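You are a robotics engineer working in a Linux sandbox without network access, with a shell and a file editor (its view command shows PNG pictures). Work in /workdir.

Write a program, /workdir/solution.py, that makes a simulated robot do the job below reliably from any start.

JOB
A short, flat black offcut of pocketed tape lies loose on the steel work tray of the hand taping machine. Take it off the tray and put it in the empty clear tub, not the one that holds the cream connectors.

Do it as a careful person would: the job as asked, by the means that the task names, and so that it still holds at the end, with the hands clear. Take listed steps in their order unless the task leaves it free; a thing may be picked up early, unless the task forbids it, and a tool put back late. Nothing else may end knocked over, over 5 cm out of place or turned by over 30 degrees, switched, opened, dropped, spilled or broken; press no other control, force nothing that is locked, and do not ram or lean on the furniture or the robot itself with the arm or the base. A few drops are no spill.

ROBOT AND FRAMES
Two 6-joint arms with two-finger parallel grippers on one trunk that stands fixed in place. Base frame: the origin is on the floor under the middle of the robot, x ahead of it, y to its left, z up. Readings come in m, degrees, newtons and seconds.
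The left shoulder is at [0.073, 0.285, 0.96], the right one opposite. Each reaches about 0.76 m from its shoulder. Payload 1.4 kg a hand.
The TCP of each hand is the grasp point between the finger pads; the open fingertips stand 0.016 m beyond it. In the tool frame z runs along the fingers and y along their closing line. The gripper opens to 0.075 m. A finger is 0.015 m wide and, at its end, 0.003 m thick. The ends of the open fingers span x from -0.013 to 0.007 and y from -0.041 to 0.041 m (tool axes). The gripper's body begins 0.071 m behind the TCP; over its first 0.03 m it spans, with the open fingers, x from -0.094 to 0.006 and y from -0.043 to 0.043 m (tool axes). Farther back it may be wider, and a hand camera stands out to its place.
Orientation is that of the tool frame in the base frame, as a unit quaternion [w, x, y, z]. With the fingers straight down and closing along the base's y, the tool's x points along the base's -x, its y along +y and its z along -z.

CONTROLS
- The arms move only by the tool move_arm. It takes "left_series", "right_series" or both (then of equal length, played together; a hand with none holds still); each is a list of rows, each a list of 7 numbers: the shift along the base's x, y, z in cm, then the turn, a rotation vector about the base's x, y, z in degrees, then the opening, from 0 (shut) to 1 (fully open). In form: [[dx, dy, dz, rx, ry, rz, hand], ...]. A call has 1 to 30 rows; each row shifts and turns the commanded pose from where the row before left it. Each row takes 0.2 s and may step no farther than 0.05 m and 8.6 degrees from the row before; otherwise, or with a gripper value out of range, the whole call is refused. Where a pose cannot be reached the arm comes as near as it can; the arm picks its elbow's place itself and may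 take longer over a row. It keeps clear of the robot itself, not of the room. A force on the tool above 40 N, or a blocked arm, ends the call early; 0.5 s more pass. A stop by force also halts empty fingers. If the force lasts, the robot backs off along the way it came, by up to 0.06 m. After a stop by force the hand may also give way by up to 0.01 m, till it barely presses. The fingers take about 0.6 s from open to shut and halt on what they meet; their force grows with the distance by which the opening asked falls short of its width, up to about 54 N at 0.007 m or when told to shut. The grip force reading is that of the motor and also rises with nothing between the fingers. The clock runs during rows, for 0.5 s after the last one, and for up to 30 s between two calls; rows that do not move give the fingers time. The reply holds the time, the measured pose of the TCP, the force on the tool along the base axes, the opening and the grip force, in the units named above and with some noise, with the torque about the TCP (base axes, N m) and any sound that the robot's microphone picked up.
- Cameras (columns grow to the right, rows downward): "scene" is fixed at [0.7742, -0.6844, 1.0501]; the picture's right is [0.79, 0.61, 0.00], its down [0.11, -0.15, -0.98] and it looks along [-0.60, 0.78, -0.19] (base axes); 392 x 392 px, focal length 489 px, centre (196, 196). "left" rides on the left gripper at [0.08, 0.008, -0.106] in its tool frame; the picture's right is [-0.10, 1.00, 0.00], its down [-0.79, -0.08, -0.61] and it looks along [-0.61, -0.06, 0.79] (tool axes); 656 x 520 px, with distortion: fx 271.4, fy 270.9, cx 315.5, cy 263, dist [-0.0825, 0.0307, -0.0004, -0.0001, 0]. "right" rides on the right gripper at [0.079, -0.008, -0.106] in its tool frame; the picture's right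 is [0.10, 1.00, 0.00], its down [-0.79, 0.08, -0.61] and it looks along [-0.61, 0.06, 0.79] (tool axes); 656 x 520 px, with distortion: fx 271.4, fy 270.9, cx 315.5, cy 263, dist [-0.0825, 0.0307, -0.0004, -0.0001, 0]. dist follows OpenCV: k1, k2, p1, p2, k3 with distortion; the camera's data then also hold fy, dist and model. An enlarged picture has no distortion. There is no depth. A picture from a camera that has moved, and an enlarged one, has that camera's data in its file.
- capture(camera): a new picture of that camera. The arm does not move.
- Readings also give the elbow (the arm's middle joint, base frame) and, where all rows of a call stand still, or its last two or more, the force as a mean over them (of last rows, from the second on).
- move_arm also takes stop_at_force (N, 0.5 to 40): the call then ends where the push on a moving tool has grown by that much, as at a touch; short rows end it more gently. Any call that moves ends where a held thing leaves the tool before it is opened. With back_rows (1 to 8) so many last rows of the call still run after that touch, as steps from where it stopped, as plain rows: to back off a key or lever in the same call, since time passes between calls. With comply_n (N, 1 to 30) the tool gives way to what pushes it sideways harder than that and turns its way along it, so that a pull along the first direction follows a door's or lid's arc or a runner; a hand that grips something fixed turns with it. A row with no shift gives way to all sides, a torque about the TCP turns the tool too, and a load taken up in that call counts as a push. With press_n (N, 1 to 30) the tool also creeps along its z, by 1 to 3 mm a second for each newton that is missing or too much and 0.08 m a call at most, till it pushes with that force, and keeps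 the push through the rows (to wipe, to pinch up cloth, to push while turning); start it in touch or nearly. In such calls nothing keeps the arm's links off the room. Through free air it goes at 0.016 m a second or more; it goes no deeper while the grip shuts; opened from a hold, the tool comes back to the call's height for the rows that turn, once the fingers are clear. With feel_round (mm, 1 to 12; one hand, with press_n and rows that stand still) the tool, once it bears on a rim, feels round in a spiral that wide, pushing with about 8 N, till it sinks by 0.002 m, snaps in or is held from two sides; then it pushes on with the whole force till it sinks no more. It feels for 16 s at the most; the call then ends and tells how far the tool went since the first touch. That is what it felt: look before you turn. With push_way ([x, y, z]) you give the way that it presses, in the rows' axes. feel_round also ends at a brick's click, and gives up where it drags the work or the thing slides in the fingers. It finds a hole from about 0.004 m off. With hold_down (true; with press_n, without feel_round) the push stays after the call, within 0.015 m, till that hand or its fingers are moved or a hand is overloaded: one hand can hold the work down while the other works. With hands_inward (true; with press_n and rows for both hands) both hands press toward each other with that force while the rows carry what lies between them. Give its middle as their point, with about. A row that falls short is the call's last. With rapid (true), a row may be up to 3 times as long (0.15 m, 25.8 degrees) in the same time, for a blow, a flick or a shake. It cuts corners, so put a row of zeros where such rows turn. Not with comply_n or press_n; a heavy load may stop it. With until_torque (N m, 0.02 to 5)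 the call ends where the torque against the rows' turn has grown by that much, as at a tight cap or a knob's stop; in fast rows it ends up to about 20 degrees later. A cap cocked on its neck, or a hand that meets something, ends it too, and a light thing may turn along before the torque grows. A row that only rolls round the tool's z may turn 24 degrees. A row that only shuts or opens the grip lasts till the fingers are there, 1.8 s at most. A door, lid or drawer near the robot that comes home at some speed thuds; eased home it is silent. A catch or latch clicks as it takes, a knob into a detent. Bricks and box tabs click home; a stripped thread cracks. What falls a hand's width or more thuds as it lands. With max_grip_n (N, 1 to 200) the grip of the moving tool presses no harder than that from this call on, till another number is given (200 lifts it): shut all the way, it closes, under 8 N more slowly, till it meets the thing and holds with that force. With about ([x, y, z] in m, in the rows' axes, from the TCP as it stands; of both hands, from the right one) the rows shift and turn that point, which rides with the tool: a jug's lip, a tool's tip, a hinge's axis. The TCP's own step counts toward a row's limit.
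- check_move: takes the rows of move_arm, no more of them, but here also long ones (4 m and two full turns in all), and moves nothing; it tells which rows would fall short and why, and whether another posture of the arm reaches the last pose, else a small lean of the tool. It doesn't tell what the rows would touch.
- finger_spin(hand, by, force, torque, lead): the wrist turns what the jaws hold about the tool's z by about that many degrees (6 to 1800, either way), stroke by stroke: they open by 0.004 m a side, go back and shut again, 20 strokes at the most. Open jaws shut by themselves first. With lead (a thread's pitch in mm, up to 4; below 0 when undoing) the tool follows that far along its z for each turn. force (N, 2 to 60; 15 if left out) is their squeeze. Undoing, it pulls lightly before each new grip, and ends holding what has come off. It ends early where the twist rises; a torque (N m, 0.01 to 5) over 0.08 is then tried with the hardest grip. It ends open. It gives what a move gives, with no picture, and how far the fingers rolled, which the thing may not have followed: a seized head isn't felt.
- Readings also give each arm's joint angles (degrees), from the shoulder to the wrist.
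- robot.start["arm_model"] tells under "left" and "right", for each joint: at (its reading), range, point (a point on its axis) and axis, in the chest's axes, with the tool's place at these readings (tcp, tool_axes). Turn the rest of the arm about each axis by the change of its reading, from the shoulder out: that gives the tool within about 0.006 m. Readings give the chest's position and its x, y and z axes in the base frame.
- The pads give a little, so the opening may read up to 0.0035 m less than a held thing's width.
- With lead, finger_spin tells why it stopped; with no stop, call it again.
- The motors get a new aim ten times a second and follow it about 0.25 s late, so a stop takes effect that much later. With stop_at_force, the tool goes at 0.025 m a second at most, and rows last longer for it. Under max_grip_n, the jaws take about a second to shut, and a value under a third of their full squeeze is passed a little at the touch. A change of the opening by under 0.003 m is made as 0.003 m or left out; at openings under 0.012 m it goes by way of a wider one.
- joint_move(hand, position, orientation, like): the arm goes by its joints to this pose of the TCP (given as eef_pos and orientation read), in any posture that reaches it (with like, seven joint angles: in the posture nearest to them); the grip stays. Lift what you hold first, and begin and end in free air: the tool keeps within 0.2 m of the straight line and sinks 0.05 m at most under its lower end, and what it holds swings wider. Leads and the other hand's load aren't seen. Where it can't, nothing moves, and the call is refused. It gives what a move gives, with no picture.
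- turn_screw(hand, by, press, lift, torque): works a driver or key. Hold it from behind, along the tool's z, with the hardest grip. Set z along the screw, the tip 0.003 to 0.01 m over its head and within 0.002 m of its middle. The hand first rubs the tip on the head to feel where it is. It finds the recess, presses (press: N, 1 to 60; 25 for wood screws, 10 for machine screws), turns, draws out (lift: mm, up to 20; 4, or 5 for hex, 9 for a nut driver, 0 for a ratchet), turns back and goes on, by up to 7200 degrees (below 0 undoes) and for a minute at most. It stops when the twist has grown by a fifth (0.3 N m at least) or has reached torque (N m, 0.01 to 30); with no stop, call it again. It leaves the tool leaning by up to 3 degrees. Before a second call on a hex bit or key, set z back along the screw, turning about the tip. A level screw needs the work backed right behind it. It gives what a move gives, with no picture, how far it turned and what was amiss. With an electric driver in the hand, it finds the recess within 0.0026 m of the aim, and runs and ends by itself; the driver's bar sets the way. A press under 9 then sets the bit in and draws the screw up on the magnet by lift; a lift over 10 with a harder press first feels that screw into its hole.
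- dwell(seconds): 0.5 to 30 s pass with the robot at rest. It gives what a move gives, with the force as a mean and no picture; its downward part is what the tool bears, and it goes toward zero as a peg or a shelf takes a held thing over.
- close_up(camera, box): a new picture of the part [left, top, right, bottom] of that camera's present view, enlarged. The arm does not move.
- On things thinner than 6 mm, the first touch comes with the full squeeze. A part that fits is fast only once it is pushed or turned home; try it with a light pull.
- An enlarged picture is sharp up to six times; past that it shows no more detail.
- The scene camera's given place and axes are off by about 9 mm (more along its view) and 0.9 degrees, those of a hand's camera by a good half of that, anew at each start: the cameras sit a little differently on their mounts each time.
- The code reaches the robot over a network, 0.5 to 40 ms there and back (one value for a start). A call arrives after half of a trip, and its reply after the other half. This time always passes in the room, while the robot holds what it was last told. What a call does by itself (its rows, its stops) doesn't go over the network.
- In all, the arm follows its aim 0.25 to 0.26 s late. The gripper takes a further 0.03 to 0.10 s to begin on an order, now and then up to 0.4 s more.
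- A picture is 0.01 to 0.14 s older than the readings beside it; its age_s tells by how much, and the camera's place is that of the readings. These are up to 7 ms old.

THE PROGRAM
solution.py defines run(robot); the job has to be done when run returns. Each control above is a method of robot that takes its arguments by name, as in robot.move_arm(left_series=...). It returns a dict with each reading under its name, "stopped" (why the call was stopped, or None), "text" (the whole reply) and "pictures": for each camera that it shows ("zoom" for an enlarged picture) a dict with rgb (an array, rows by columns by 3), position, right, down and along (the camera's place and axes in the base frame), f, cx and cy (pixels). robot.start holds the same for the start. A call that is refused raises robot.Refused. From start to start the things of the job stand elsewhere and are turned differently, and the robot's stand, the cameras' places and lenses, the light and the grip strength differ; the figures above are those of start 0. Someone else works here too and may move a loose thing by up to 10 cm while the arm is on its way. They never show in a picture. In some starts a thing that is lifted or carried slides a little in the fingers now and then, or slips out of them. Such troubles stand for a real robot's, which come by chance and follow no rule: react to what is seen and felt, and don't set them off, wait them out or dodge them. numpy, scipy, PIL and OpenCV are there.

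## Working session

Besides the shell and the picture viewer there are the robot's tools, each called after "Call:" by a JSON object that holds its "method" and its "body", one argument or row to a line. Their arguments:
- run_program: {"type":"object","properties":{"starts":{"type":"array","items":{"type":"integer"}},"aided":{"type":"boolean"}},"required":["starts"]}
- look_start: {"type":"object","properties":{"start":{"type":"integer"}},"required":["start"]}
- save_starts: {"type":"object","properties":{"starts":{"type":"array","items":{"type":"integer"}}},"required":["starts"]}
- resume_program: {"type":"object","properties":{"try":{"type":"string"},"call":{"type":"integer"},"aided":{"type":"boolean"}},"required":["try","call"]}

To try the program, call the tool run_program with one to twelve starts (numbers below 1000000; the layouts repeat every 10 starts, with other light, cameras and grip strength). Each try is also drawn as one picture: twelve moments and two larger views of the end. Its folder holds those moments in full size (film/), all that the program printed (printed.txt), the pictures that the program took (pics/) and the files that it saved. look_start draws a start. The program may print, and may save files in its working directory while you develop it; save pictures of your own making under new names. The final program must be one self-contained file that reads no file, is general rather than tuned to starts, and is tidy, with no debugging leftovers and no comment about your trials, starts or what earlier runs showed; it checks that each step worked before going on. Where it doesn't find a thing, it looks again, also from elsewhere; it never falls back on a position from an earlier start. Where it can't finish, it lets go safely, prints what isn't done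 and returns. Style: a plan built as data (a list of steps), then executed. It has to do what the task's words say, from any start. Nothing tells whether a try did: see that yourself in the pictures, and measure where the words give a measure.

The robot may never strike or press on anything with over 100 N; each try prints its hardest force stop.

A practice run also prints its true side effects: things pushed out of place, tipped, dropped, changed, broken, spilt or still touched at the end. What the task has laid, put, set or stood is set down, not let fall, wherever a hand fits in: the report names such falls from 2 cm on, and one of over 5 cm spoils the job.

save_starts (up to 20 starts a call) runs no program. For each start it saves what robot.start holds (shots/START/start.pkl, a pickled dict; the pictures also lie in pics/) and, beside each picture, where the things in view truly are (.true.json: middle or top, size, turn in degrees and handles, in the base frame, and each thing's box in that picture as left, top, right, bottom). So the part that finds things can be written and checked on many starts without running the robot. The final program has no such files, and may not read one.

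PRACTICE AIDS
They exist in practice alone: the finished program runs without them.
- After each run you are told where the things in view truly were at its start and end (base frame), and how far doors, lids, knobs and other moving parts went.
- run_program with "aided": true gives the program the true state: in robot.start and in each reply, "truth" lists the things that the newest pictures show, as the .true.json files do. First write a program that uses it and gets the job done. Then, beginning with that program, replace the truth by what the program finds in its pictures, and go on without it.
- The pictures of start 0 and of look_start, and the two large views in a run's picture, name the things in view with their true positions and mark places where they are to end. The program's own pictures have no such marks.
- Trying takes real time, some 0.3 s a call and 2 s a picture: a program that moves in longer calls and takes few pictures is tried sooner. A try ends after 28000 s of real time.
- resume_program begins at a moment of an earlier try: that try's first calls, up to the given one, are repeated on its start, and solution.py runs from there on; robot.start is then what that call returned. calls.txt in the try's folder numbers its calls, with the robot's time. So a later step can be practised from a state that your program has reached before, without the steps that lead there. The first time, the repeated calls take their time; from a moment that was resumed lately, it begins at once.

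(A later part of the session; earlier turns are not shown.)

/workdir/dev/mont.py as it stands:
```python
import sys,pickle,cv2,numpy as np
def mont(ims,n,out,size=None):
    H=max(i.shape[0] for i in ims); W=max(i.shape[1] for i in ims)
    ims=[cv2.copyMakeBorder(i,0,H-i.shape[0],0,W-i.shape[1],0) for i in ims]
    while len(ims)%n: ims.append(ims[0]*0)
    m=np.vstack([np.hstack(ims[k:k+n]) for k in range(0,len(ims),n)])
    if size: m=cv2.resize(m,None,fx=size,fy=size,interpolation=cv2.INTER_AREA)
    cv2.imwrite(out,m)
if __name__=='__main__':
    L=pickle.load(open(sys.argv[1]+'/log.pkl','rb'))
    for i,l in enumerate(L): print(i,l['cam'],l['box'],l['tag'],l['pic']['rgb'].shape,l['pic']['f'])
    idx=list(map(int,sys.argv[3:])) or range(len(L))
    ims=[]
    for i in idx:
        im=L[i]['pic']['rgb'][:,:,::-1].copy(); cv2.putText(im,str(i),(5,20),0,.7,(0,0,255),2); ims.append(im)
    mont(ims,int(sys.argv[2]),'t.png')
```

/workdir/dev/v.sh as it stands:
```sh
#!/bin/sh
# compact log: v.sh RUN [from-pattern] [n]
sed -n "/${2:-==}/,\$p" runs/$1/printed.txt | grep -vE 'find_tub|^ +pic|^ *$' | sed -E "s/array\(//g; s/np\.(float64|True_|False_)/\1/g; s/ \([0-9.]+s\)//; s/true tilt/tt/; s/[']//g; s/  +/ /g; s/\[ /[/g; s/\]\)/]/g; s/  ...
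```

Call:
{"method": "run_program", "body": {
  "starts": [50,51,52,53,54,55,56,57,58,59],
  "aided": true
}}

```text
start 50: the program ran to its end; ended at 56 s after 31 calls; force stops 0; side effects: none; picture: runs/012_start50/film.png
truly, at the start (base frame, m): tape sample middle [0.38, -0.175, 0.739], turned -73.0 degrees; near hand taper reject tub middle [0.492, -0.16, 0.766], turned 96.0 degrees; bent-pin connector middle [0.418, 0.045, 0.747], turned -83.0 degrees; bent-pin connector middle [0.418, 0.083, 0.747], turned -84.0 degrees; connector middle [0.413, 0.124, 0.747], turned -84.0 degrees; near hand taper feed button middle [0.198, -0.09, 0.718], slid to -0.0 (shut 0.0, open 0.004); connector feed tub middle [0.44, 0.105, 0.758], turned -86.0 degrees; connector middle [0.411, 0.163, 0.747], turned -77.0 degrees; bent-pin connector middle [0.469, 0.048, 0.747], turned -95.0 degrees; bent-pin connector middle [0.466, 0.087, 0.747], turned -91.0 degrees; connector middle [0.462, 0.128, 0.747], turned -86.0 degrees; connector middle [0.461, 0.166, 0.747], turned -77.0 degrees
truly, at the end (base frame, m): tape sample middle [0.487, -0.159, 0.762], turned -53.0 degrees; near hand taper reject tub middle [0.485, -0.158, 0.766], turned 97.0 degrees; bent-pin connector middle [0.418, 0.045, 0.747], turned -83.0 degrees; bent-pin connector middle [0.469, 0.048, 0.747], turned -95.0 degrees; bent-pin connector middle [0.418, 0.083, 0.747], turned -84.0 degrees; bent-pin connector middle [0.466, 0.087, 0.747], turned -91.0 degrees; connector feed tub middle [0.44, 0.105, 0.758], turned -86.0 degrees; connector middle [0.413, 0.124, 0.747], turned -84.0 degrees; near hand taper feed button middle [0.198, -0.09, 0.718], slid to -0.0 (shut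 0.0, open 0.004); connector middle [0.462, 0.128, 0.747], turned -86.0 degrees; connector middle [0.411, 0.163, 0.747], turned -77.0 degrees; connector middle [0.461, 0.166, 0.747], turned -77.0 degrees; near hand taper heat dial middle [0.469, 0.57, 0.825], turned to 140.0 degrees (shut 0.0, open 210.0)
truly, parts that move: near hand taper feed button slides from 0 (shut) to 4 (open) mm: -0 at the start, -0 to -0 on the way, -0 at the end; near hand taper heat dial turns from 0 (shut) to 210 (open) degrees: 140 at the start, 140 to 140 on the way, 140 at the end
 0.86') (0.4s)
     look_into_tub ('low wall 4.8 z 4.2 | high wall -6.3 z 47.0..56.0 | ypr [27.8 15.5  8.2]', 'tip', array([-1.1,  0.7,  0.8]), array([  0.4,  11.7, 180. ])) (0.4s)
== release it
      mv r 3 t=48.8 cmd [0. 0. 0.] [0. 0. 0.] pos [ 480.1 -142.   776.2] F [-0.9, -0.7, 1.4] w 34.1 0.1  
      mv r 10 t=51.3 cmd [ 5.3  2.6 98. ] [ 0.6 -1.3 -0. ] pos [ 480.  -141.6  858.6] F [0.8, -0.1, -0.8] w 34.1 0.1  
== check that it lies in the tub
    pic 10 [197, 0, 602, 321]
     find_tape ('err[-2.8 10.9  2.7 -0.7 13.1  0.9] true tilt 14', '0.68 0.89') (0.4s)
     find_tub ('err[-2.3 10.9  2.1  0.7 -0.2 -0.2] true tilt 0', '0.55 0.72') (0.6s)
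     see_tub err[-2.3 10.9  2.1  0.7 -0.2 -0.2] true tilt 0 (0.6s)
     lies_in (np.True_, 'low wall 0.1 z 5.4 | high wall -1.0 z 41.6..47.9 | ypr [28.6 13.1  0.9]') (0.0s)
      mv r 15 t=55.9 cmd [-95.7  62.9 100.7] [19.6 19.7 56.2] pos [387.  -78.8 961.4] F [1.0, -0.6, -1.7] w 34.1 0.0  
Done: the offcut lies in the empty tub.
SETBACKS []

start 51: the program ran to its end; ended at 63 s after 34 calls; force stops 0; side effects: none; picture: runs/012_start51/film.png
truly, at the start (base frame, m): tape sample middle [0.427, -0.08, 0.739], turned 103.0 degrees; near hand taper reject tub middle [0.573, -0.095, 0.766], turned -98.0 degrees; near hand taper feed button middle [0.248, -0.04, 0.718], slid to -0.0 (shut 0.0, open 0.004); bent-pin connector middle [0.468, 0.12, 0.747], turned -83.0 degrees; bent-pin connector middle [0.468, 0.158, 0.747], turned -84.0 degrees; connector middle [0.463, 0.199, 0.747], turned -84.0 degrees; connector feed tub middle [0.49, 0.18, 0.758], turned -86.0 degrees; connector middle [0.461, 0.238, 0.747], turned -77.0 degrees; bent-pin connector middle [0.519, 0.123, 0.747], turned -95.0 degrees; bent-pin connector middle [0.516, 0.162, 0.747], turned -91.0 degrees; connector middle [0.512, 0.203, 0.747], turned -86.0 degrees; connector middle [0.511, 0.241, 0.747], turned -77.0 degrees
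truly, at the end (base frame, m): tape sample middle [0.573, -0.097, 0.762], turned -128.0 degrees; near hand taper reject tub middle [0.571, -0.098, 0.766], turned -98.0 degrees; bent-pin connector middle [0.468, 0.12, 0.747], turned -83.0 degrees; bent-pin connector middle [0.519, 0.123, 0.747], turned -95.0 degrees; bent-pin connector middle [0.468, 0.158, 0.747], turned -84.0 degrees; bent-pin connector middle [0.516, 0.162, 0.747], turned -91.0 degrees; connector feed tub middle [0.49, 0.18, 0.758], turned -86.0 degrees; near hand taper feed button middle [0.248, -0.04, 0.718], slid to -0.0 (shut 0.0, open 0.004); connector middle [0.463, 0.199, 0.747], turned -84.0 degrees; connector middle [0.512, 0.203, 0.747], turned -86.0 degrees; connector middle [0.461, 0.238, 0.747], turned -77.0 degrees; connector middle [0.511, 0.241, 0.747], turned -77.0 degrees
truly, parts that move: near hand taper feed button slides from 0 (shut) to 4 (open) mm: -0 at the start, -0 to -0 on the way, -0 at the end
rray([-41.7,  -0.4,   0.4]), array([  0.5,  16.3, 180. ])) (0.4s)
== release it
      mv r 3 t=54.4 cmd [0. 0. 0.] [0. 0. 0.] pos [588.7 -63.5 794.9] F [-0.6, -0.3, 0.7] w 34.0 0.1  
      mv r 8 t=56.5 cmd [ 4.2  2.  75.4] [ 0.6 -1.2 -0. ] pos [587.  -64.6 845.8] F [0.5, 0.2, -2.6] w 34.0 0.1  
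      mv r 4 t=57.8 cmd [ 1.5  1.6 12.2] [ 0.6 -0.9  0.2] pos [589.4 -63.3 858.2] F [0.9, -0.3, -1.8] w 34.0 0.1  
== check that it lies in the tub
    pic 10 [70, 0, 595, 416]
     find_tape ('err[ 4.7  4.4  1.9 -0.2 13.7 -0.7] true tilt 14', '0.64 0.67') (0.4s)
     find_tub ('err[ 5.   4.1  1.5 -0.7 -0.4 -0.8] true tilt 0', '0.62 0.66') (0.5s)
     see_tub err[ 5.   4.1  1.5 -0.7 -0.4 -0.8] true tilt 0 (0.5s)
     lies_in (np.True_, 'low wall -1.3 z 4.4 | high wall -0.2 z 42.3..48.4 | ypr [150.4  13.7  -0.7]') (0.0s)
      mv r 16 t=62.5 cmd [-146.6   19.8   96.9] [  8.5  32.6 -49.2] pos [445.9 -42.  960.5] F [0.7, 0.5, -1.0] w 34.0 0.0  
Done: the offcut lies in the empty tub.
SETBACKS []

start 52: the program ran to its end; ended at 59 s after 34 calls; force stops 0; side effects: none; picture: runs/012_start52/film.png
truly, at the start (base frame, m): tape sample middle [0.445, -0.024, 0.739], turned -64.0 degrees; near hand taper reject tub middle [0.58, 0.024, 0.766], turned 101.0 degrees; bent-pin connector middle [0.468, 0.189, 0.747], turned -83.0 degrees; near hand taper feed button middle [0.248, -0.04, 0.718], slid to -0.0 (shut 0.0, open 0.004); bent-pin connector middle [0.468, 0.227, 0.747], turned -84.0 degrees; connector middle [0.463, 0.268, 0.747], turned -84.0 degrees; bent-pin connector middle [0.519, 0.192, 0.747], turned -95.0 degrees; connector feed tub middle [0.49, 0.249, 0.758], turned -86.0 degrees; bent-pin connector middle [0.516, 0.231, 0.747], turned -91.0 degrees; connector middle [0.461, 0.307, 0.747], turned -77.0 degrees; connector middle [0.512, 0.272, 0.747], turned -86.0 degrees; connector middle [0.511, 0.31, 0.747], turned -77.0 degrees
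truly, at the end (base frame, m): tape sample middle [0.58, 0.026, 0.762], turned -50.0 degrees; near hand taper reject tub middle [0.578, 0.027, 0.766], turned 101.0 degrees; bent-pin connector middle [0.468, 0.189, 0.747], turned -83.0 degrees; bent-pin connector middle [0.519, 0.192, 0.747], turned -95.0 degrees; near hand taper feed button middle [0.248, -0.04, 0.718], slid to -0.0 (shut 0.0, open 0.004); bent-pin connector middle [0.468, 0.227, 0.747], turned -84.0 degrees; bent-pin connector middle [0.516, 0.231, 0.747], turned -91.0 degrees; connector feed tub middle [0.49, 0.249, 0.758], turned -86.0 degrees; connector middle [0.463, 0.268, 0.747], turned -84.0 degrees; connector middle [0.461, 0.307, 0.747], turned -77.0 degrees; connector middle [0.512, 0.272, 0.747], turned -86.0 degrees; connector middle [0.511, 0.31, 0.747], turned -77.0 degrees
truly, parts that move: near hand taper feed button slides from 0 (shut) to 4 (open) mm: -0 at the start, -0 to -0 on the way, -0 at the end
tip', array([-41. ,   0.6,   0.4]), array([ -0.7,  16.9, 180. ])) (0.4s)
== release it
      mv r 3 t=51.7 cmd [0. 0. 0.] [0. 0. 0.] pos [588.5   6.9 801.8] F [-1.9, -0.5, 3.2] w 34.2 0.1  
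      mv r 7 t=53.6 cmd [ 4.4  3.  72.4] [ 0.8 -1.2 -0. ] pos [586.9   5.8 846.9] F [0.6, -0.9, -2.9] w 34.2 0.0  
      mv r 4 t=55.0 cmd [ 0.6 -0.2 10.7] [ 0.5 -0.7  0. ] pos [587.6   6.7 856.7] F [5.8, 3.8, -3.0] w 34.2 0.1  
== check that it lies in the tub
    pic 10 [17, 0, 542, 416]
     find_tape ('err[ 1.4  9.6 12.2 -0.4 13.3  0.2] true tilt 13', '0.60 0.75') (0.4s)
     find_tub ('err[ 0.5  9.8 12.3 -1.2 -0.1 -0.4] true tilt 0', '0.65 0.64') (0.5s)
     see_tub err[ 0.5  9.8 12.3 -1.2 -0.1 -0.4] true tilt 0 (0.5s)
     lies_in (np.True_, 'low wall -1.0 z 4.5 | high wall 0.8 z 41.3..47.3 | ypr [29.7 13.3  0.2]') (0.0s)
      mv r 14 t=59.3 cmd [-134.8  -33.8   97.4] [-7.8 28.1 51.2] pos [453.1 -23.3 960. ] F [3.1, 2.3, -1.1] w 34.2 0.0  
Done: the offcut lies in the empty tub.
SETBACKS []

start 53: the program ran to its end; ended at 61 s after 35 calls; force stops 0; side effects: none; picture: runs/012_start53/film.png
truly, at the start (base frame, m): tape sample middle [0.432, -0.013, 0.739], turned 59.0 degrees; near hand taper reject tub middle [0.575, -0.046, 0.766], turned -93.0 degrees; bent-pin connector middle [0.468, 0.119, 0.747], turned -83.0 degrees; bent-pin connector middle [0.468, 0.157, 0.747], turned -84.0 degrees; near hand taper feed button middle [0.248, -0.04, 0.718], slid to -0.0 (shut 0.0, open 0.004); connector middle [0.463, 0.198, 0.747], turned -84.0 degrees; connector feed tub middle [0.49, 0.179, 0.758], turned -86.0 degrees; connector middle [0.461, 0.237, 0.747], turned -77.0 degrees; bent-pin connector middle [0.519, 0.122, 0.747], turned -95.0 degrees; bent-pin connector middle [0.516, 0.161, 0.747], turned -91.0 degrees; connector middle [0.512, 0.202, 0.747], turned -86.0 degrees; connector middle [0.511, 0.24, 0.747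], turned -77.0 degrees
truly, at the end (base frame, m): tape sample middle [0.574, -0.048, 0.762], turned 57.0 degrees; near hand taper reject tub middle [0.573, -0.05, 0.766], turned -93.0 degrees; bent-pin connector middle [0.468, 0.119, 0.747], turned -83.0 degrees; bent-pin connector middle [0.519, 0.122, 0.747], turned -95.0 degrees; bent-pin connector middle [0.468, 0.157, 0.747], turned -84.0 degrees; bent-pin connector middle [0.516, 0.161, 0.747], turned -91.0 degrees; near hand taper feed button middle [0.248, -0.04, 0.718], slid to -0.0 (shut 0.0, open 0.004); connector feed tub middle [0.49, 0.179, 0.758], turned -86.0 degrees; connector middle [0.463, 0.198, 0.747], turned -84.0 degrees; connector middle [0.512, 0.202, 0.747], turned -86.0 degrees; connector middle [0.461, 0.237, 0.747], turned -77.0 degrees; connector middle [0.511, 0.24, 0.747], turned -77.0 degrees
truly, parts that move: near hand taper feed button slides from 0 (shut) to 4 (open) mm: -0 at the start, -0 to -0 on the way, -0 at the end
array([-21.6,   0.6,   1.4]), array([  0.1,  17.4, 180. ])) (0.4s)
== release it
      mv r 3 t=52.7 cmd [0. 0. 0.] [0. 0. 0.] pos [581.2 -33.  787.3] F [0.0, 0.8, -0.7] w 34.0 0.0  
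      mv r 8 t=54.8 cmd [ 4.5  2.1 81.8] [ 0.6 -1.3  0. ] pos [581.  -35.2 846.6] F [-0.2, 0.3, -2.4] w 34.0 0.1  
      mv r 3 t=55.9 cmd [-0.5  3.5  9.6] [ 0.7 -0.5  0.3] pos [581.9 -32.9 857.1] F [0.6, -0.2, -1.6] w 34.0 0.0  
== check that it lies in the tub
    pic 10 [65, 0, 590, 416]
     find_tape ('err[ 4.1  4.7  1.3 -0.2 13.9 -0.1] true tilt 14', '0.70 0.76') (0.4s)
     find_tub ('err[ 5.   8.3 -0.3 -1.2  0.6 -1.3] true tilt 0', '0.63 0.56') (0.5s)
     see_tub err[ 5.   8.3 -0.3 -1.2  0.6 -1.3] true tilt 0 (0.5s)
     lies_in (np.True_, 'low wall 3.0 z 5.4 | high wall -1.9 z 43.8..49.7 | ypr [151.   13.9  -0.1]') (0.0s)
      mv r 17 t=60.8 cmd [-141.9  -10.1   94.1] [ -5.4  27.8 -55.5] pos [442.2 -41.9 954.8] F [1.6, 0.8, -1.4] w 34.0 0.0  
Done: the offcut lies in the empty tub.
SETBACKS []

start 54: the program ran to its end; ended at 71 s after 38 calls; force stops 0; side effects: none; picture: runs/012_start54/film.png
truly, at the start (base frame, m): tape sample middle [0.45, -0.093, 0.739], turned -90.0 degrees; near hand taper reject tub middle [0.567, -0.099, 0.766], turned 104.0 degrees; near hand taper feed button middle [0.248, -0.09, 0.718], slid to -0.0 (shut 0.0, open 0.004); bent-pin connector middle [0.468, 0.057, 0.747], turned -83.0 degrees; bent-pin connector middle [0.468, 0.095, 0.747], turned -84.0 degrees; connector middle [0.463, 0.136, 0.747], turned -84.0 degrees; connector feed tub middle [0.49, 0.117, 0.758], turned -86.0 degrees; connector middle [0.461, 0.175, 0.747], turned -77.0 degrees; bent-pin connector middle [0.519, 0.06, 0.747], turned -95.0 degrees; bent-pin connector middle [0.516, 0.099, 0.747], turned -91.0 degrees; connector middle [0.512, 0.14, 0.747], turned -86.0 degrees; connector middle [0.511, 0.178,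 0.747], turned -77.0 degrees
truly, at the end (base frame, m): tape sample middle [0.566, -0.07, 0.762], turned 75.0 degrees; near hand taper reject tub middle [0.565, -0.072, 0.766], turned 104.0 degrees; bent-pin connector middle [0.468, 0.057, 0.747], turned -83.0 degrees; bent-pin connector middle [0.519, 0.06, 0.747], turned -95.0 degrees; bent-pin connector middle [0.468, 0.095, 0.747], turned -84.0 degrees; bent-pin connector middle [0.516, 0.099, 0.747], turned -91.0 degrees; connector feed tub middle [0.49, 0.117, 0.758], turned -86.0 degrees; connector middle [0.463, 0.136, 0.747], turned -84.0 degrees; near hand taper feed button middle [0.248, -0.09, 0.718], slid to -0.0 (shut 0.0, open 0.004); connector middle [0.512, 0.14, 0.747], turned -86.0 degrees; connector middle [0.461, 0.175, 0.747], turned -77.0 degrees; connector middle [0.511, 0.178, 0.747], turned -77.0 degrees; near hand taper sealing head middle [0.33, 0.58, 0.774], slid to -0.0 (shut 0.0, open 0.011)
truly, parts that move: near hand taper feed button slides from 0 (shut) to 4 (open) mm: -0 at the start, -0 to -0 on the way, -0 at the end; near hand taper sealing head slides from 0 (shut) to 11 (open) mm: -0 at the start, -0 to -0 on the way, -0 at the end
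ay([-30.6,   0.5,   0. ]), array([ -0.4,   6.5, 180. ])) (0.4s)
== release it
      mv r 3 t=62.0 cmd [0. 0. 0.] [0. 0. 0.] pos [567.7 -50.4 785.5] F [-2.3, -1.3, 2.4] w 34.3 0.0  
      mv r 9 t=64.4 cmd [ 2.9  1.6 84.1] [ 0.5 -1.   0. ] pos [566.6 -52.5 849.6] F [-0.2, -0.4, -1.9] w 34.3 0.0  
      mv r 3 t=65.5 cmd [0.5 3.3 9.5] [ 0.4 -0.4  0.2] pos [568.2 -50.4 860.2] F [-0.8, -0.8, -2.0] w 34.3 0.1  
== check that it lies in the tub
    pic 11 [134, 0, 656, 412]
     find_tape ('err[ 4.2 -2.5 -5.6  0.1 13.9  1.3] true tilt 14', '0.68 0.80') (0.4s)
     find_tub ('err[ 3.7 -3.3 -5.1  0.5  0.2  0.5] true tilt 0', '0.61 0.71') (0.5s)
     see_tub err[ 3.7 -3.3 -5.1  0.5  0.2  0.5] true tilt 0 (0.5s)
     lies_in (np.True_, 'low wall -1.1 z 3.2 | high wall -0.3 z 41.7..48.0 | ypr [150.6  13.9   1.3]') (0.0s)
      mv r 19 t=70.9 cmd [-118.9  -49.4   94.8] [  6.2  30.5 -71.2] pos [450.7 -96.3 956.3] F [-0.7, 1.2, -2.5] w 34.3 0.0  
Done: the offcut lies in the empty tub.
SETBACKS []

start 55: the program ran to its end; ended at 58 s after 33 calls; force stops 0; side effects: none; picture: runs/012_start55/film.png
truly, at the start (base frame, m): tape sample middle [0.464, -0.087, 0.739], turned -105.0 degrees; near hand taper reject tub middle [0.579, -0.079, 0.766], turned -101.0 degrees; near hand taper feed button middle [0.248, -0.04, 0.718], slid to -0.0 (shut 0.0, open 0.004); bent-pin connector middle [0.468, 0.114, 0.747], turned -83.0 degrees; bent-pin connector middle [0.468, 0.152, 0.747], turned -84.0 degrees; connector middle [0.463, 0.193, 0.747], turned -84.0 degrees; connector feed tub middle [0.49, 0.174, 0.758], turned -86.0 degrees; connector middle [0.461, 0.232, 0.747], turned -77.0 degrees; bent-pin connector middle [0.519, 0.117, 0.747],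 turned -95.0 degrees; bent-pin connector middle [0.516, 0.156, 0.747], turned -91.0 degrees; connector middle [0.512, 0.197, 0.747], turned -86.0 degrees; connector middle [0.511, 0.235, 0.747], turned -77.0 degrees
truly, at the end (base frame, m): tape sample middle [0.579, -0.08, 0.762], turned -131.0 degrees; near hand taper reject tub middle [0.577, -0.081, 0.766], turned -101.0 degrees; bent-pin connector middle [0.468, 0.114, 0.747], turned -83.0 degrees; bent-pin connector middle [0.519, 0.117, 0.747], turned -95.0 degrees; bent-pin connector middle [0.468, 0.152, 0.747], turned -84.0 degrees; bent-pin connector middle [0.516, 0.156, 0.747], turned -91.0 degrees; connector feed tub middle [0.49, 0.174, 0.758], turned -86.0 degrees; near hand taper feed button middle [0.248, -0.04, 0.718], slid to -0.0 (shut 0.0, open 0.004); connector middle [0.463, 0.193, 0.747], turned -84.0 degrees; connector middle [0.512, 0.197, 0.747], turned -86.0 degrees; connector middle [0.461, 0.232, 0.747], turned -77.0 degrees; connector middle [0.511, 0.235, 0.747], turned -77.0 degrees
truly, parts that move: near hand taper feed button slides from 0 (shut) to 4 (open) mm: -0 at the start, -0 to -0 on the way, -0 at the end
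rray([-40.9,  -0.6,   0.2]), array([ -0.1,  14.9, 180. ])) (0.4s)
== release it
      mv r 3 t=50.1 cmd [0. 0. 0.] [0. 0. 0.] pos [593.8 -46.1 798.2] F [-3.6, -2.3, 2.2] w 34.2 0.2  
      mv r 8 t=52.3 cmd [ 2.   1.  75.7] [ 0.4 -0.8 -0. ] pos [591.2 -47.2 853.5] F [-0.2, -0.4, -1.7] w 34.2 0.0  
      mv r 3 t=53.4 cmd [2.7 0.8 9.9] [ 0.3 -0.7 -0. ] pos [596.1 -45.6 865.8] F [-0.7, 0.0, -2.2] w 34.2 0.0  
== check that it lies in the tub
    pic 10 [65, 0, 590, 416]
     find_tape ('err[ 4.   5.4  7.9  1.6 14.3 -1. ] true tilt 14', '0.69 0.64') (0.3s)
     find_tub ('err[ 3.7  5.3  8.   0.5  0.1 -0.7] true tilt 0', '0.62 0.63') (0.4s)
     see_tub err[ 3.7  5.3  8.   0.5  0.1 -0.7] true tilt 0 (0.4s)
     lies_in (np.True_, 'low wall -0.4 z 3.1 | high wall -0.7 z 42.5..48.7 | ypr [151.2  14.3  -1. ]') (0.0s)
      mv r 16 t=58.0 cmd [-156.6   19.2   94.6] [  9.8  35.8 -45.1] pos [443.1 -28.3 965.2] F [0.6, -1.0, -1.4] w 34.2 0.0  
Done: the offcut lies in the empty tub.
SETBACKS []

start 56: the program ran to its end; ended at 85 s after 45 calls; force stops 0; side effects: none; picture: runs/012_start56/film.png
truly, at the start (base frame, m): tape sample middle [0.429, -0.084, 0.739], turned -63.0 degrees; near hand taper reject tub middle [0.556, -0.096, 0.766], turned -80.0 degrees; near hand taper feed button middle [0.248, -0.09, 0.718], slid to -0.0 (shut 0.0, open 0.004); bent-pin connector middle [0.468, 0.062, 0.747], turned -83.0 degrees; bent-pin connector middle [0.468, 0.1, 0.747], turned -84.0 degrees; connector middle [0.463, 0.141, 0.747], turned -84.0 degrees; connector feed tub middle [0.49, 0.122, 0.758], turned -86.0 degrees; connector middle [0.461, 0.18, 0.747], turned -77.0 degrees; bent-pin connector middle [0.519, 0.065, 0.747], turned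 -95.0 degrees; bent-pin connector middle [0.516, 0.104, 0.747], turned -91.0 degrees; connector middle [0.512, 0.145, 0.747], turned -86.0 degrees; connector middle [0.511, 0.183, 0.747], turned -77.0 degrees
truly, at the end (base frame, m): tape sample middle [0.553, -0.099, 0.762], turned -109.0 degrees; near hand taper reject tub middle [0.552, -0.101, 0.766], turned -79.0 degrees; bent-pin connector middle [0.468, 0.062, 0.747], turned -83.0 degrees; bent-pin connector middle [0.519, 0.065, 0.747], turned -95.0 degrees; bent-pin connector middle [0.468, 0.1, 0.747], turned -84.0 degrees; bent-pin connector middle [0.516, 0.104, 0.747], turned -91.0 degrees; connector feed tub middle [0.49, 0.122, 0.758], turned -86.0 degrees; near hand taper feed button middle [0.248, -0.09, 0.718], slid to -0.0 (shut 0.0, open 0.004); connector middle [0.463, 0.141, 0.747], turned -84.0 degrees; connector middle [0.512, 0.145, 0.747], turned -86.0 degrees; connector middle [0.461, 0.18, 0.747], turned -77.0 degrees; connector middle [0.511, 0.183, 0.747], turned -77.0 degrees; near hand taper sealing head middle [0.33, 0.58, 0.774], slid to -0.0 (shut 0.0, open 0.011)
truly, parts that move: near hand taper feed button slides from 0 (shut) to 4 (open) mm: -0 at the start, -0 to -0 on the way, -0 at the end; near hand taper sealing head slides from 0 (shut) to 11 (open) mm: -0 at the start, -0 to -0 on the way, -0 at the end
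1.1]), array([ -0.9,  15. , 180. ])) (0.3s)
== release it
      mv r 3 t=76.2 cmd [0. 0. 0.] [0. 0. 0.] pos [560.5 -76.2 783.3] F [-0.4, 0.3, 2.5] w 34.2 0.1  
      mv r 9 t=78.5 cmd [ 3.5  1.4 83.1] [ 0.4 -1.1  0. ] pos [558.1 -79.2 845.4] F [0.7, 1.1, -2.1] w 34.2 0.0  
      mv r 3 t=79.7 cmd [ 2.   3.8 10.5] [ 0.4 -1.   0.2] pos [561.  -76.8 857.5] F [0.5, -0.4, -2.2] w 34.2 0.0  
== check that it lies in the tub
    pic 15 [74, 0, 599, 416]
     find_tape ('err[ 5.6  4.1 -0.8  0.3 13.8 -0.3] true tilt 14', '0.68 0.68') (0.3s)
     find_tub ('err[ 5.3  3.6 -1.8  0.  -0.6 -0.6] true tilt 0', '0.43 0.68') (0.4s)
     see_tub err[ 5.3  3.6 -1.8  0.  -0.6 -0.6] true tilt 0 (0.4s)
     lies_in (np.True_, 'low wall -1.7 z 5.0 | high wall 0.1 z 43.1..49.0 | ypr [150.3  13.8  -0.3]') (0.0s)
      mv r 19 t=84.8 cmd [-123.3   -9.4   97.4] [ -8.7  27.6 -67.3] pos [440.6 -86.8 959.5] F [-1.4, -1.0, -1.9] w 34.2 0.0  
Done: the offcut lies in the empty tub.
SETBACKS ['the offcut has moved']

start 57: the program ran to its end; ended at 61 s after 34 calls; force stops 0; side effects: none; picture: runs/012_start57/film.png
truly, at the start (base frame, m): tape sample middle [0.381, -0.021, 0.739], turned -62.0 degrees; near hand taper reject tub middle [0.525, -0.048, 0.766], turned -93.0 degrees; bent-pin connector middle [0.418, 0.117, 0.747], turned -83.0 degrees; bent-pin connector middle [0.418, 0.155, 0.747], turned -84.0 degrees; connector middle [0.413, 0.196, 0.747], turned -84.0 degrees; connector feed tub middle [0.44, 0.177, 0.758], turned -86.0 degrees; near hand taper feed button middle [0.198, -0.09, 0.718], slid to -0.0 (shut 0.0, open 0.004); bent-pin connector middle [0.469, 0.12, 0.747], turned -95.0 degrees; connector middle [0.411, 0.235, 0.747], turned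 -77.0 degrees; bent-pin connector middle [0.466, 0.159, 0.747], turned -91.0 degrees; connector middle [0.462, 0.2, 0.747], turned -86.0 degrees; connector middle [0.461, 0.238, 0.747], turned -77.0 degrees
truly, at the end (base frame, m): tape sample middle [0.523, -0.053, 0.762], turned 58.0 degrees; near hand taper reject tub middle [0.522, -0.054, 0.766], turned -93.0 degrees; bent-pin connector middle [0.418, 0.117, 0.747], turned -83.0 degrees; bent-pin connector middle [0.469, 0.12, 0.747], turned -95.0 degrees; near hand taper feed button middle [0.198, -0.09, 0.718], slid to -0.0 (shut 0.0, open 0.004); connector middle [0.411, 0.235, 0.747], turned -77.0 degrees; bent-pin connector middle [0.418, 0.155, 0.747], turned -84.0 degrees; connector middle [0.413, 0.196, 0.747], turned -84.0 degrees; bent-pin connector middle [0.466, 0.159, 0.747], turned -91.0 degrees; connector feed tub middle [0.44, 0.177, 0.758], turned -86.0 degrees; connector middle [0.461, 0.238, 0.747], turned -77.0 degrees; connector middle [0.462, 0.2, 0.747], turned -86.0 degrees; near hand taper sealing head middle [0.28, 0.58, 0.774], slid to -0.0 (shut 0.0, open 0.011); near hand taper power switch middle [0.467, 0.58, 0.915], turned to 25.0 degrees (shut -25.0, open 25.0); near hand taper heat dial middle [0.469, 0.57, 0.825], turned to 140.0 degrees (shut 0.0, open 210.0)
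truly, parts that move: near hand taper feed button slides from 0 (shut) to 4 (open) mm: -0 at the start, -0 to -0 on the way, -0 at the end; near hand taper sealing head slides from 0 (shut) to 11 (open) mm: -0 at the start, -0 to -0 on the way, -0 at the end; near hand taper power switch turns from -25 (shut) to 25 (open) degrees: 25 at the start, 25 to 25 on the way, 25 at the end; near hand taper heat dial turns from 0 (shut) to 210 (open) degrees: 140 at the start, 140 to 140 on the way, 140 at the end
 (0.4s)
     look_into_tub ('low wall 3.6 z 4.3 | high wall -4.8 z 45.5..52.9 | ypr [152.3  14.9   4.1]', 'tip', array([-19.7,   0.6,   1.1]), array([  0.1,  13.5, 180. ])) (0.5s)
== release it
      mv r 3 t=54.3 cmd [0. 0. 0.] [0. 0. 0.] pos [529.1 -38.1 780.3] F [0.3, -0.2, 1.8] w 34.0 0.1  
      mv r 9 t=56.7 cmd [ 5.1  2.7 85.2] [ 0.7 -1.2 -0. ] pos [530.1 -37.7 845.1] F [-0.3, -0.1, -2.6] w 34.0 0.1  
== check that it lies in the tub
    pic 10 [83, 0, 608, 416]
     find_tape ('err[ 2.6  4.6 -0.  -0.9 13.3 -0.1] true tilt 14', '0.68 0.80') (0.3s)
     find_tub ('err[ 3.1  4.3 -1.2 -0.7  0.1 -1. ] true tilt 0', '0.64 0.60') (0.5s)
     see_tub err[ 3.1  4.3 -1.2 -0.7  0.1 -1. ] true tilt 0 (0.5s)
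     lies_in (np.True_, 'low wall -0.4 z 5.8 | high wall -1.2 z 42.6..48.5 | ypr [150.7  13.3  -0.1]') (0.0s)
      mv r 16 t=61.3 cmd [-137.7  -58.1  104.7] [-10.5  25.5 -57. ] pos [396.1 -94.3 952.4] F [1.0, 1.1, -1.4] w 34.0 0.1  
Done: the offcut lies in the empty tub.
SETBACKS []

start 58: the program ran to its end; ended at 131 s after 65 calls; force stops 0; side effects: none; picture: runs/012_start58/film.png
truly, at the start (base frame, m): tape sample middle [0.462, -0.065, 0.739], turned -77.0 degrees; near hand taper reject tub middle [0.575, 0.023, 0.766], turned -93.0 degrees; near hand taper feed button middle [0.248, -0.04, 0.718], slid to -0.0 (shut 0.0, open 0.004); bent-pin connector middle [0.468, 0.188, 0.747], turned -83.0 degrees; bent-pin connector middle [0.468, 0.226, 0.747], turned -84.0 degrees; connector middle [0.463, 0.267, 0.747], turned -84.0 degrees; connector feed tub middle [0.49, 0.248, 0.758], turned -86.0 degrees; bent-pin connector middle [0.519, 0.191, 0.747], turned -95.0 degrees; bent-pin connector middle [0.516, 0.23, 0.747], turned -91.0 degrees; connector middle [0.461, 0.306, 0.747], turned -77.0 degrees; connector middle [0.512, 0.271, 0.747], turned -86.0 degrees; connector middle [0.511, 0.309, 0.747], turned -77.0 degrees
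truly, at the end (base frame, m): tape sample middle [0.575, -0.045, 0.762], turned 117.0 degrees; near hand taper reject tub middle [0.574, -0.043, 0.766], turned -93.0 degrees; bent-pin connector middle [0.468, 0.188, 0.747], turned -83.0 degrees; near hand taper feed button middle [0.248, -0.04, 0.718], slid to -0.0 (shut 0.0, open 0.004); bent-pin connector middle [0.519, 0.191, 0.747], turned -95.0 degrees; bent-pin connector middle [0.468, 0.226, 0.747], turned -84.0 degrees; bent-pin connector middle [0.516, 0.23, 0.747], turned -91.0 degrees; connector middle [0.463, 0.267, 0.747], turned -84.0 degrees; connector middle [0.461, 0.306, 0.747], turned -77.0 degrees; connector feed tub middle [0.49, 0.248, 0.758], turned -86.0 degrees; connector middle [0.512, 0.271, 0.747], turned -86.0 degrees; connector middle [0.511, 0.309, 0.747], turned -77.0 degrees
truly, parts that move: near hand taper feed button slides from 0 (shut) to 4 (open) mm: -0 at the start, -0 to -0 on the way, -0 at the end
y([  0.7,   7. , 180. ])) (0.4s)
== release it
      mv r 3 t=122.7 cmd [0. 0. 0.] [0. 0. 0.] pos [577.6 -69.7 785.2] F [-4.2, -2.6, 2.5] w 34.3 0.0  
      mv r 9 t=125.0 cmd [ 4.9  2.3 90.2] [ 0.6 -1.3  0. ] pos [577.2 -69.9 850. ] F [0.5, 0.0, -1.8] w 34.3 0.0  
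      mv r 4 t=126.3 cmd [ 0.6 -0.2 12.2] [-0.2 -0.7 -0.1] pos [577.6 -68.7 862. ] F [-0.9, -0.5, -1.7] w 34.3 0.0  
== check that it lies in the tub
    pic 18 [103, 0, 516, 327]
     find_tape ('err[ 1.4 -1.5 -4.   0.1 13.9 -0.9] true tilt 14', '0.62 0.73') (0.4s)
     find_tub ('err[ 1.  -1.3 -4.1  0.3  0.5 -0.2] true tilt 0', '0.60 0.63') (0.5s)
     see_tub err[ 1.  -1.3 -4.1  0.3  0.5 -0.2] true tilt 0 (0.5s)
     lies_in (np.True_, 'low wall -0.7 z 3.8 | high wall 0.0 z 42.1..48.3 | ypr [29.8 13.9 -0.9]') (0.0s)
      mv r 15 t=130.9 cmd [-135.6   26.8   92.6] [-0.2 16.4 62.4] pos [446.  -40.4 958.2] F [4.3, 1.7, 0.3] w 34.3 0.0  
Done: the offcut lies in the empty tub.
SETBACKS ['the tub is no longer where it was']

start 59: the program ran to its end; ended at 64 s after 35 calls; force stops 0; side effects: none; picture: runs/012_start59/film.png
truly, at the start (base frame, m): tape sample middle [0.371, -0.092, 0.739], turned -72.0 degrees; near hand taper reject tub middle [0.516, -0.057, 0.766], turned -108.0 degrees; near hand taper feed button middle [0.198, -0.09, 0.718], slid to -0.0 (shut 0.0, open 0.004); bent-pin connector middle [0.418, 0.142, 0.747], turned -83.0 degrees; bent-pin connector middle [0.418, 0.18, 0.747], turned -84.0 degrees; connector middle [0.413, 0.221, 0.747], turned -84.0 degrees; connector feed tub middle [0.44, 0.202, 0.758], turned -86.0 degrees; bent-pin connector middle [0.469, 0.145, 0.747], turned -95.0 degrees; bent-pin connector middle [0.466, 0.184, 0.747], turned -91.0 degrees; connector middle [0.411, 0.26, 0.747], turned -77.0 degrees; connector middle [0.462, 0.225, 0.747], turned -86.0 degrees; connector middle [0.461, 0.263, 0.747], turned -77.0 degrees
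truly, at the end (base frame, m): tape sample middle [0.515, -0.061, 0.762], turned 101.0 degrees; near hand taper reject tub middle [0.516, -0.063, 0.766], turned -109.0 degrees; near hand taper feed button middle [0.198, -0.09, 0.718], slid to -0.0 (shut 0.0, open 0.004); bent-pin connector middle [0.418, 0.142, 0.747], turned -83.0 degrees; connector middle [0.411, 0.26, 0.747], turned -77.0 degrees; connector middle [0.413, 0.221, 0.747], turned -84.0 degrees; bent-pin connector middle [0.469, 0.145, 0.747], turned -95.0 degrees; bent-pin connector middle [0.418, 0.18, 0.747], turned -84.0 degrees; connector feed tub middle [0.44, 0.202, 0.758], turned -86.0 degrees; connector middle [0.461, 0.263, 0.747], turned -77.0 degrees; bent-pin connector middle [0.466, 0.184, 0.747], turned -91.0 degrees; connector middle [0.462, 0.225, 0.747], turned -86.0 degrees
truly, parts that move: near hand taper feed button slides from 0 (shut) to 4 (open) mm: -0 at the start, -0 to -0 on the way, -0 at the end
ray([ 0.3,  0.5, -0.5]), array([  0.1,   6.4, 180. ])) (0.4s)
== release it
      mv r 3 t=54.1 cmd [0. 0. 0.] [0. 0. 0.] pos [514.3 -64.1 778.3] F [0.8, 0.9, -0.2] w 34.6 0.0  
      mv r 9 t=56.4 cmd [ 5.1  2.4 88.6] [ 0.6 -1.3  0. ] pos [517.3 -67.4 838.1] F [-1.0, 0.1, -1.1] w 34.6 0.1  
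      mv r 4 t=57.8 cmd [-3.5  4.3 16.9] [ 0.7 -0.   0.2] pos [516.  -64.7 858.4] F [-1.9, -1.7, -0.2] w 34.6 0.3  
== check that it lies in the tub
    pic 10 [177, 0, 547, 293]
     find_tape ('err[-3.7  4.4  0.4 -0.3 13.8  0.6] true tilt 14', '0.74 1.00') (0.4s)
     find_tub ('err[-4.   4.9 -0.2  0.5  0.   0.3] true tilt 0', '0.63 0.72') (0.5s)
     see_tub err[-4.   4.9 -0.2  0.5  0.   0.3] true tilt 0 (0.5s)
     lies_in (np.True_, 'low wall -0.5 z 4.5 | high wall -1.3 z 42.7..48.7 | ypr [-150.8   13.8    0.6]') (0.0s)
      mv r 25 t=64.2 cmd [-126.5  -23.6   94.9] [-18.   18.2 -97.5] pos [392.1 -87.1 957.1] F [6.2, 1.9, 1.3] w 34.6 0.1  
Done: the offcut lies in the empty tub.
SETBACKS []
```

```bash
cd /workdir; dev/v.sh 012_start54 '== survey' 70 | cut -c1-150; cat runs/012_start54/calls.txt | head -5; ls runs/012_start54
```

```text
== survey the tray
 mv r 11 t=6.2 cmd [131.5 138.5 -64.6] [4.8 -5.5 -0.5] pos [445.5 -99. 954.2] F [-5.9, -2.7, -1.1] 
 find_tape (err[2.5 -2.9 -2.5 0.2 -0.1 0.4] tt 0, 0.70 1.00)
 lies_in (False_, low wall 95.4 z 1.3 | high wall 73.8 z 1.3..7.3 | ypr [-13.8 0. 0. ]
== line up over the offcut
 best_hold ([-28.8, 0. , 13.5], [0., 6., 180.])
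 mv r 22 t=17.2 cmd [8.6 -28.8 -134.4] [-8.2 7.1 -90. ] pos [458.5 -120.9 821.3] F [-0.1, 0.7, 1.0] 
 find_tape (err[0.8 -4.8 -2.2 -0.4 -0.3 0.2] tt 0, 0.75 0.97)
 see_tape_again (tip in tape, [-24.2, -7.9, 68.6], cam, [8.7, 4.7, -0.1], float64(0.79))
 mv r 7 t=19.6 cmd [-10.6 -6. -43.9] [-0.2 1.5 -0.9] pos [447.9 -129.2 777.4] F [-1.3, -0.2, 1.7] 
 mv r 4 t=20.9 cmd [4.5 4. 9.9] [0.5 -1.3 0.6] pos [447.6 -127.1 778.5] F [0.5, -0.3, -1.8] 
 mv r 3 t=22.1 cmd [2.7 -0.8 6. ] [0.1 -1. 0.4] pos [448.8 -128.6 779.9] F [0.0, 1.3, -1.9] 
 find_tape (err[0.6 -3.8 -1.9 -0.3 -0.3 0.2] tt 0, 0.74 0.88)
 see_tape_again (tip in tape, [-33. , 1.8, 26.8], cam, [8.6, 4.7, 0.1], float64(0.82))
 mv r 4 t=23.9 cmd [-3.9 2. -18.3] [0.2 0.8 -0. ] pos [453.6 -124.8 776.8] F [0.1, -0.2, 2.5] 
 mv r 3 t=25.0 cmd [-2.9 -1.6 -6.3] [-0.7 0.6 0. ] pos [449.1 -126.4 767.6] F [-1.1, -0.2, 0.3] 
 mv r 3 t=26.2 cmd [5.9 2.4 9.8] [0.4 -1.4 -0. ] pos [449.6 -126.1 767.9] F [0.7, 0.0, -1.7] 
 find_tape (err[-0.2 -2.4 -2. -0.1 -0.4 0.2] tt 0, 0.73 0.88)
 see_tape_again (tip in tape, [-31.9, 0.1, 14.9], cam, [8.6, 4.7, 0.1], float64(0.82))
== grip the offcut
 mv r 8 t=28.8 cmd [-5.8 -0.3 -33.3] [-0.5 1.2 0.1] pos [448.9 -125.6 751.7] F [-1.2, -1.9, 5.1] 
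 mv r 4 t=30.1 cmd [2. 3.1 -3.1] [0.6 -0. 0. ] pos [449. -125.3 751.6] F [-3.8, -1.9, 7.1] 
 mv r 3 t=32.9 cmd [0. 0. 0.] [0. 0. 0.] pos [450.4 -124.5 751.9] F [-4.0, -1.9, 6.6] 
== lift the offcut
 mv r 9 t=35.2 cmd [2.8 1. 83.6] [0.3 -0.8 0. ] pos [448.2 -123.9 812.8] F [1.8, -0.3, -1.6] 
 mv r 4 t=36.5 cmd [2.5 -1.4 14.9] [0.2 -0.6 -0.1] pos [451.6 -123. 827.3] F [0.5, 0.0, -1.8] 
 find_tape (err[0.6 -3.7 -2.6 -0.4 0. -0.6] tt 0, 0.71 0.78)
== carry it to the empty tub
 choose_placing ([1, 1], -16, yaw, -51, hold, [-29.3, 0.5, 15.9], [-0.6, 6.1, 180. ])
 sighting_pose ([57.7, -4.6, 15.9], [131.4, 16. , -16. ])
 mv r 13 t=40.3 cmd [101.8 37.1 28.7] [-8. -22.8 42.4] pos [554.2 -86.5 867.5] F [-4.6, -2.5, 0.6] 
 find_tape (err[2.9 -4. -4.8 0.3 15.5 -16.7] tt 23, 0.62 0.78)
 look_into_tub (low wall 38.1 z 85.5 | high wall -25.3 z 128.3..140.6 | ypr [27.3 15.5 -16.9], tip, [-30.5, 0.4, -0.2], [-0.6, 6.1, 180. ])
 see_tub err[2.6 -4.4 -5.6 0.3 0.8 0.2] tt 0
 choose_placing ([-1, 1], 20, yaw, 78, hold, [-29.3, 0.4, 15.8], [-0.6, 6.1, 180. ])
 sighting_pose ([57.7, 5.7, 15.5], [-103.2, 16. , 20. ])
 mv r 28 t=47.8 cmd [6.2 -4.2 0.1] [-28.6 -11. 115. ] pos [560.4 -91.8 860.1] F [0.9, 0.2, 0.1] 
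 find_tape (err[2.4 -1.4 -5.4 0.8 15.4 19. ] tt 24, 0.60 0.78)
 look_into_tub (low wall 37.4 z 79.3 | high wall -28.0 z 121.9..134.8 | ypr [152.5 15.4 18.7], tip, [-30.6, 0.4, -0. ], [-0.6, 6.3, 180. ])
 see_tub err[2.9 0.5 -5.6 1.2 -0.6 -0.4] tt 0
== lower one end into the tub
 mv r 8 t=51.0 cmd [14. 59.7 -6.8] [0.6 -0.8 0.6] pos [576.1 -30.7 861.6] F [-7.2, -3.5, -0.6] 
 mv r 9 t=53.4 cmd [-3.3 -10.9 -29.5] [-0.1 -0.6 -0.8] pos [570.6 -38.6 822.5] F [3.1, 1.5, -0.1] 
 find_tape (err[4.3 -4.1 -5.2 0.6 16. 20.1] tt 25, 0.59 0.78)
 look_into_tub (low wall -8.3 z 41.1 | high wall 2.5 z 85.1..98.3 | ypr [152.4 16. 19.9], tip, [-30.6, 0.5, 0. ], [-0.5, 6.3, 180. ])
 see_tub err[4.1 -4.2 -4.7 0.7 0.3 0.3] tt 0
== seat it under the rim
 mv r 5 t=55.8 cmd [-1.9 -5.5 -12.4] [0.3 -0. 0. ] pos [569.3 -44.6 808.2] F [4.6, 2.1, -0.4] 
 mv r 5 t=57.4 cmd [-2.1 -3.6 -10.1] [0. -0.1 0.3] pos [566.7 -48. 798.1] F [5.3, 3.4, -0.8] 
 mv r 5 t=58.9 cmd [-3.3 -3.6 -20.4] [-0.4 1. 0.1] pos [565.8 -49.4 789.3] F [2.7, 0.9, 1.0] 
 mv r 4 t=60.3 cmd [2.1 -1. -7.2] [-0.3 -0.2 -0.5] pos [567.7 -50.2 786.3] F [0.0, -0.2, 2.5] 
 find_tape (err[3.5 -3.6 -5.4 0.4 16.2 20.7] tt 26, 0.57 0.78)
 look_into_tub (low wall 2.8 z 3.8 | high wall -5.1 z 48.5..62.0 | ypr [152.4 16.2 20.5], tip, [-30.6, 0.5, 0. ], [-0.4, 6.5, 180. ])
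== release it
 mv r 3 t=62.0 cmd [0. 0. 0.] [0. 0. 0.] pos [567.7 -50.4 785.5] F [-2.3, -1.3, 2.4] 
 mv r 9 t=64.4 cmd [2.9 1.6 84.1] [0.5 -1. 0. ] pos [566.6 -52.5 849.6] F [-0.2, -0.4, -1.9] 
 mv r 3 t=65.5 cmd [0.5 3.3 9.5] [0.4 -0.4 0.2] pos [568.2 -50.4 860.2] F [-0.8, -0.8, -2.0] 
== check that it lies in the tub
 find_tape (err[4.2 -2.5 -5.6 0.1 13.9 1.3] tt 14, 0.68 0.80)
 see_tub err[3.7 -3.3 -5.1 0.5 0.2 0.5] tt 0
 lies_in (True_, low wall -1.1 z 3.2 | high wall -0.3 z 41.7..48.0 | ypr [150.6 13.9 1.3]
 mv r 19 t=70.9 cmd [-118.9 -49.4 94.8] [6.2 30.5 -71.2] pos [450.7 -96.3 956.3] F [-0.7, 1.2, -2.5] 
Done: the offcut lies in the empty tub.
SETBACKS [] 
1 3.4 s move_arm
2 6.2 s move_arm
3 6.2 s capture
4 6.4 s close_up
5 10.2 s close_up
calls.txt
film
film.png
log.pkl
mv.pkl
pics
printed.txt
solution.py
```

```bash
cd /workdir; sed -n '/== survey/,$p' runs/012_start58/printed.txt | grep -vE '^ +pic|^ *$' | sed -E "s/array\(//g; s/ \([0-9.]+s\)//; s/true tilt/tt/; s/[']//g; s/  +/ /g; s/\[ /[/g" | cut -c1-140 | grep -E '==|Setback|find_tub|best_hold|choose|look_into' | head -70
```

```text
== survey the tray
 find_tub (err[2.7 -3.7 1.3 0.1 0.8 -0.2] tt 0, 0.37 1.00)
 find_tub (err[6.6 -2.2 -1.4 1.2 -0.8 -1.3] tt 0, 0.61 0.90)
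== line up over the offcut
 best_hold ([-5.3, 0. , 13.9]), [180., 21., 180.]))
== grip the offcut
== lift the offcut
== carry it to the empty tub
 choose_placing ([-1, -1]), 24, yaw, 125, hold, [7.2, 1. , 17.7]), [0.2, 19.6, 180. ]))
 look_into_tub (low wall -14.7 z 83.4 | high wall 6.1 z 124.7..139.1 | ypr [-153.5 15. 22.8], tip, [2.6, 0.9, 2.6]), [0.2, 19.6, 180. ]))
 find_tub (err[10.1 65.6 0.7 3.1 0.3 0.1] tt 0, 0.30 0.59)
Setback in carry it to the empty tub: the tub is no longer where it was
== survey the tray
 find_tub (err[3.6 -3.6 2. -0. 0.6 -0.2] tt 0, 0.39 1.00)
 find_tub (err[6.3 -3.3 0.3 0.4 0.1 -1.3] tt 0, 0.61 0.88)
== line up over the offcut
 best_hold ([-28.8, 0. , 13.5]), [0., 6., 180.]))
== grip the offcut
== lift the offcut
== carry it to the empty tub
 choose_placing ([1, 1]), -20, yaw, -67, hold, [-29.4, -0.2, 15.7]), [0.8, 6.4, 180. ]))
 look_into_tub (low wall 14.7 z 81.2 | high wall -14.5 z 124.0..136.9 | ypr [28.3 15.5 -18.7], tip, [-30.9, -0.3, -0.6]), [0.7, 6.7, 180. ])
 find_tub (err[3.2 -6.4 -3.8 0.1 1. -0.4] tt 0, 0.56 0.58)
== lower one end into the tub
 look_into_tub (low wall -9.2 z 45.1 | high wall 5.7 z 89.4..102.9 | ypr [27.3 16.1 -20.3], tip, [-30.9, -0.3, -0.7]), [0.7, 6.7, 180. ]))
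 find_tub (err[1.2 -1.4 -4.1 0.3 0.2 -0.3] tt 0, 0.59 0.53)
== seat it under the rim
 look_into_tub (low wall 3.2 z 3.2 | high wall -4.7 z 46.8..60.1 | ypr [27.7 15.8 -20.1], tip, [-30.9, -0.3, -0.7]), [0.7, 7. , 180. ]))
== release it
== check that it lies in the tub
 find_tub (err[1. -1.3 -4.1 0.3 0.5 -0.2] tt 0, 0.60 0.63)
```

```bash
cd /workdir; grep -nE 'pic|==|Setback' runs/012_start58/printed.txt | head -24; python3 dev/mont.py runs/012_start58 2 6 7 8 9
```

```text
2:== find the machine
3:== park the left hand
5:== survey the tray
7:    pic 0 None
8:    pic 1 [97, 0, 462, 289]
12:    pic 2 [249, 141, 445, 297]
14:== line up over the offcut
17:    pic 3 [121, 0, 515, 312]
23:    pic 4 [139, 0, 534, 312]
29:    pic 5 [149, 0, 543, 312]
32:== grip the offcut
36:== lift the offcut
39:    pic 6 [138, 0, 555, 331]
41:== carry it to the empty tub
46:    pic 7 [218, 0, 656, 346]
50:Setback in 'carry it to the empty tub': the tub is no longer where it was
58:== survey the tray
60:    pic 8 None
61:    pic 9 [95, 0, 457, 286]
65:    pic 10 [186, 142, 383, 298]
67:== line up over the offcut
70:    pic 11 [127, 0, 521, 312]
74:    pic 12 [152, 0, 546, 312]
80:    pic 13 [151, 0, 556, 321]
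0 right None survey the tray (520, 656, 3) 271.4
1 right [97, 0, 462, 289] survey the tray (521, 656, 3) 462.3
2 right [249, 141, 445, 297] survey the tray (521, 656, 3) 878.8
3 right [121, 0, 515, 312] line up over the offcut (521, 656, 3) 428.3
4 right [139, 0, 534, 312] line up over the offcut (521, 656, 3) 427.6
5 right [149, 0, 543, 312] line up over the offcut (521, 656, 3) 428.4
6 right [138, 0, 555, 331] lift the offcut (521, 656, 3) 403.9
7 right [218, 0, 656, 346] carry it to the empty tub (521, 656, 3) 386.1
8 right None survey the tray (520, 656, 3) 271.4
9 right [95, 0, 457, 286] survey the tray (521, 656, 3) 466.3
10 right [186, 142, 383, 298] survey the tray (521, 656, 3) 879.2
11 right [127, 0, 521, 312] line up over the offcut (521, 656, 3) 428.4
12 right [152, 0, 546, 312] line up over the offcut (521, 656, 3) 428.2
13 right [151, 0, 556, 321] line up over the offcut (521, 656, 3) 416.3
14 right [174, 0, 604, 340] lift the offcut (521, 656, 3) 391.1
15 right [100, 0, 510, 325] carry it to the empty tub (521, 656, 3) 412.2
16 right [111, 0, 636, 416] lower one end into the tub (521, 656, 3) 321.2
17 right [117, 0, 642, 416] seat it under the rim (521, 656, 3) 321.4
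18 right [103, 0, 516, 327] check that it lies in the tub (521, 656, 3) 409.1
```

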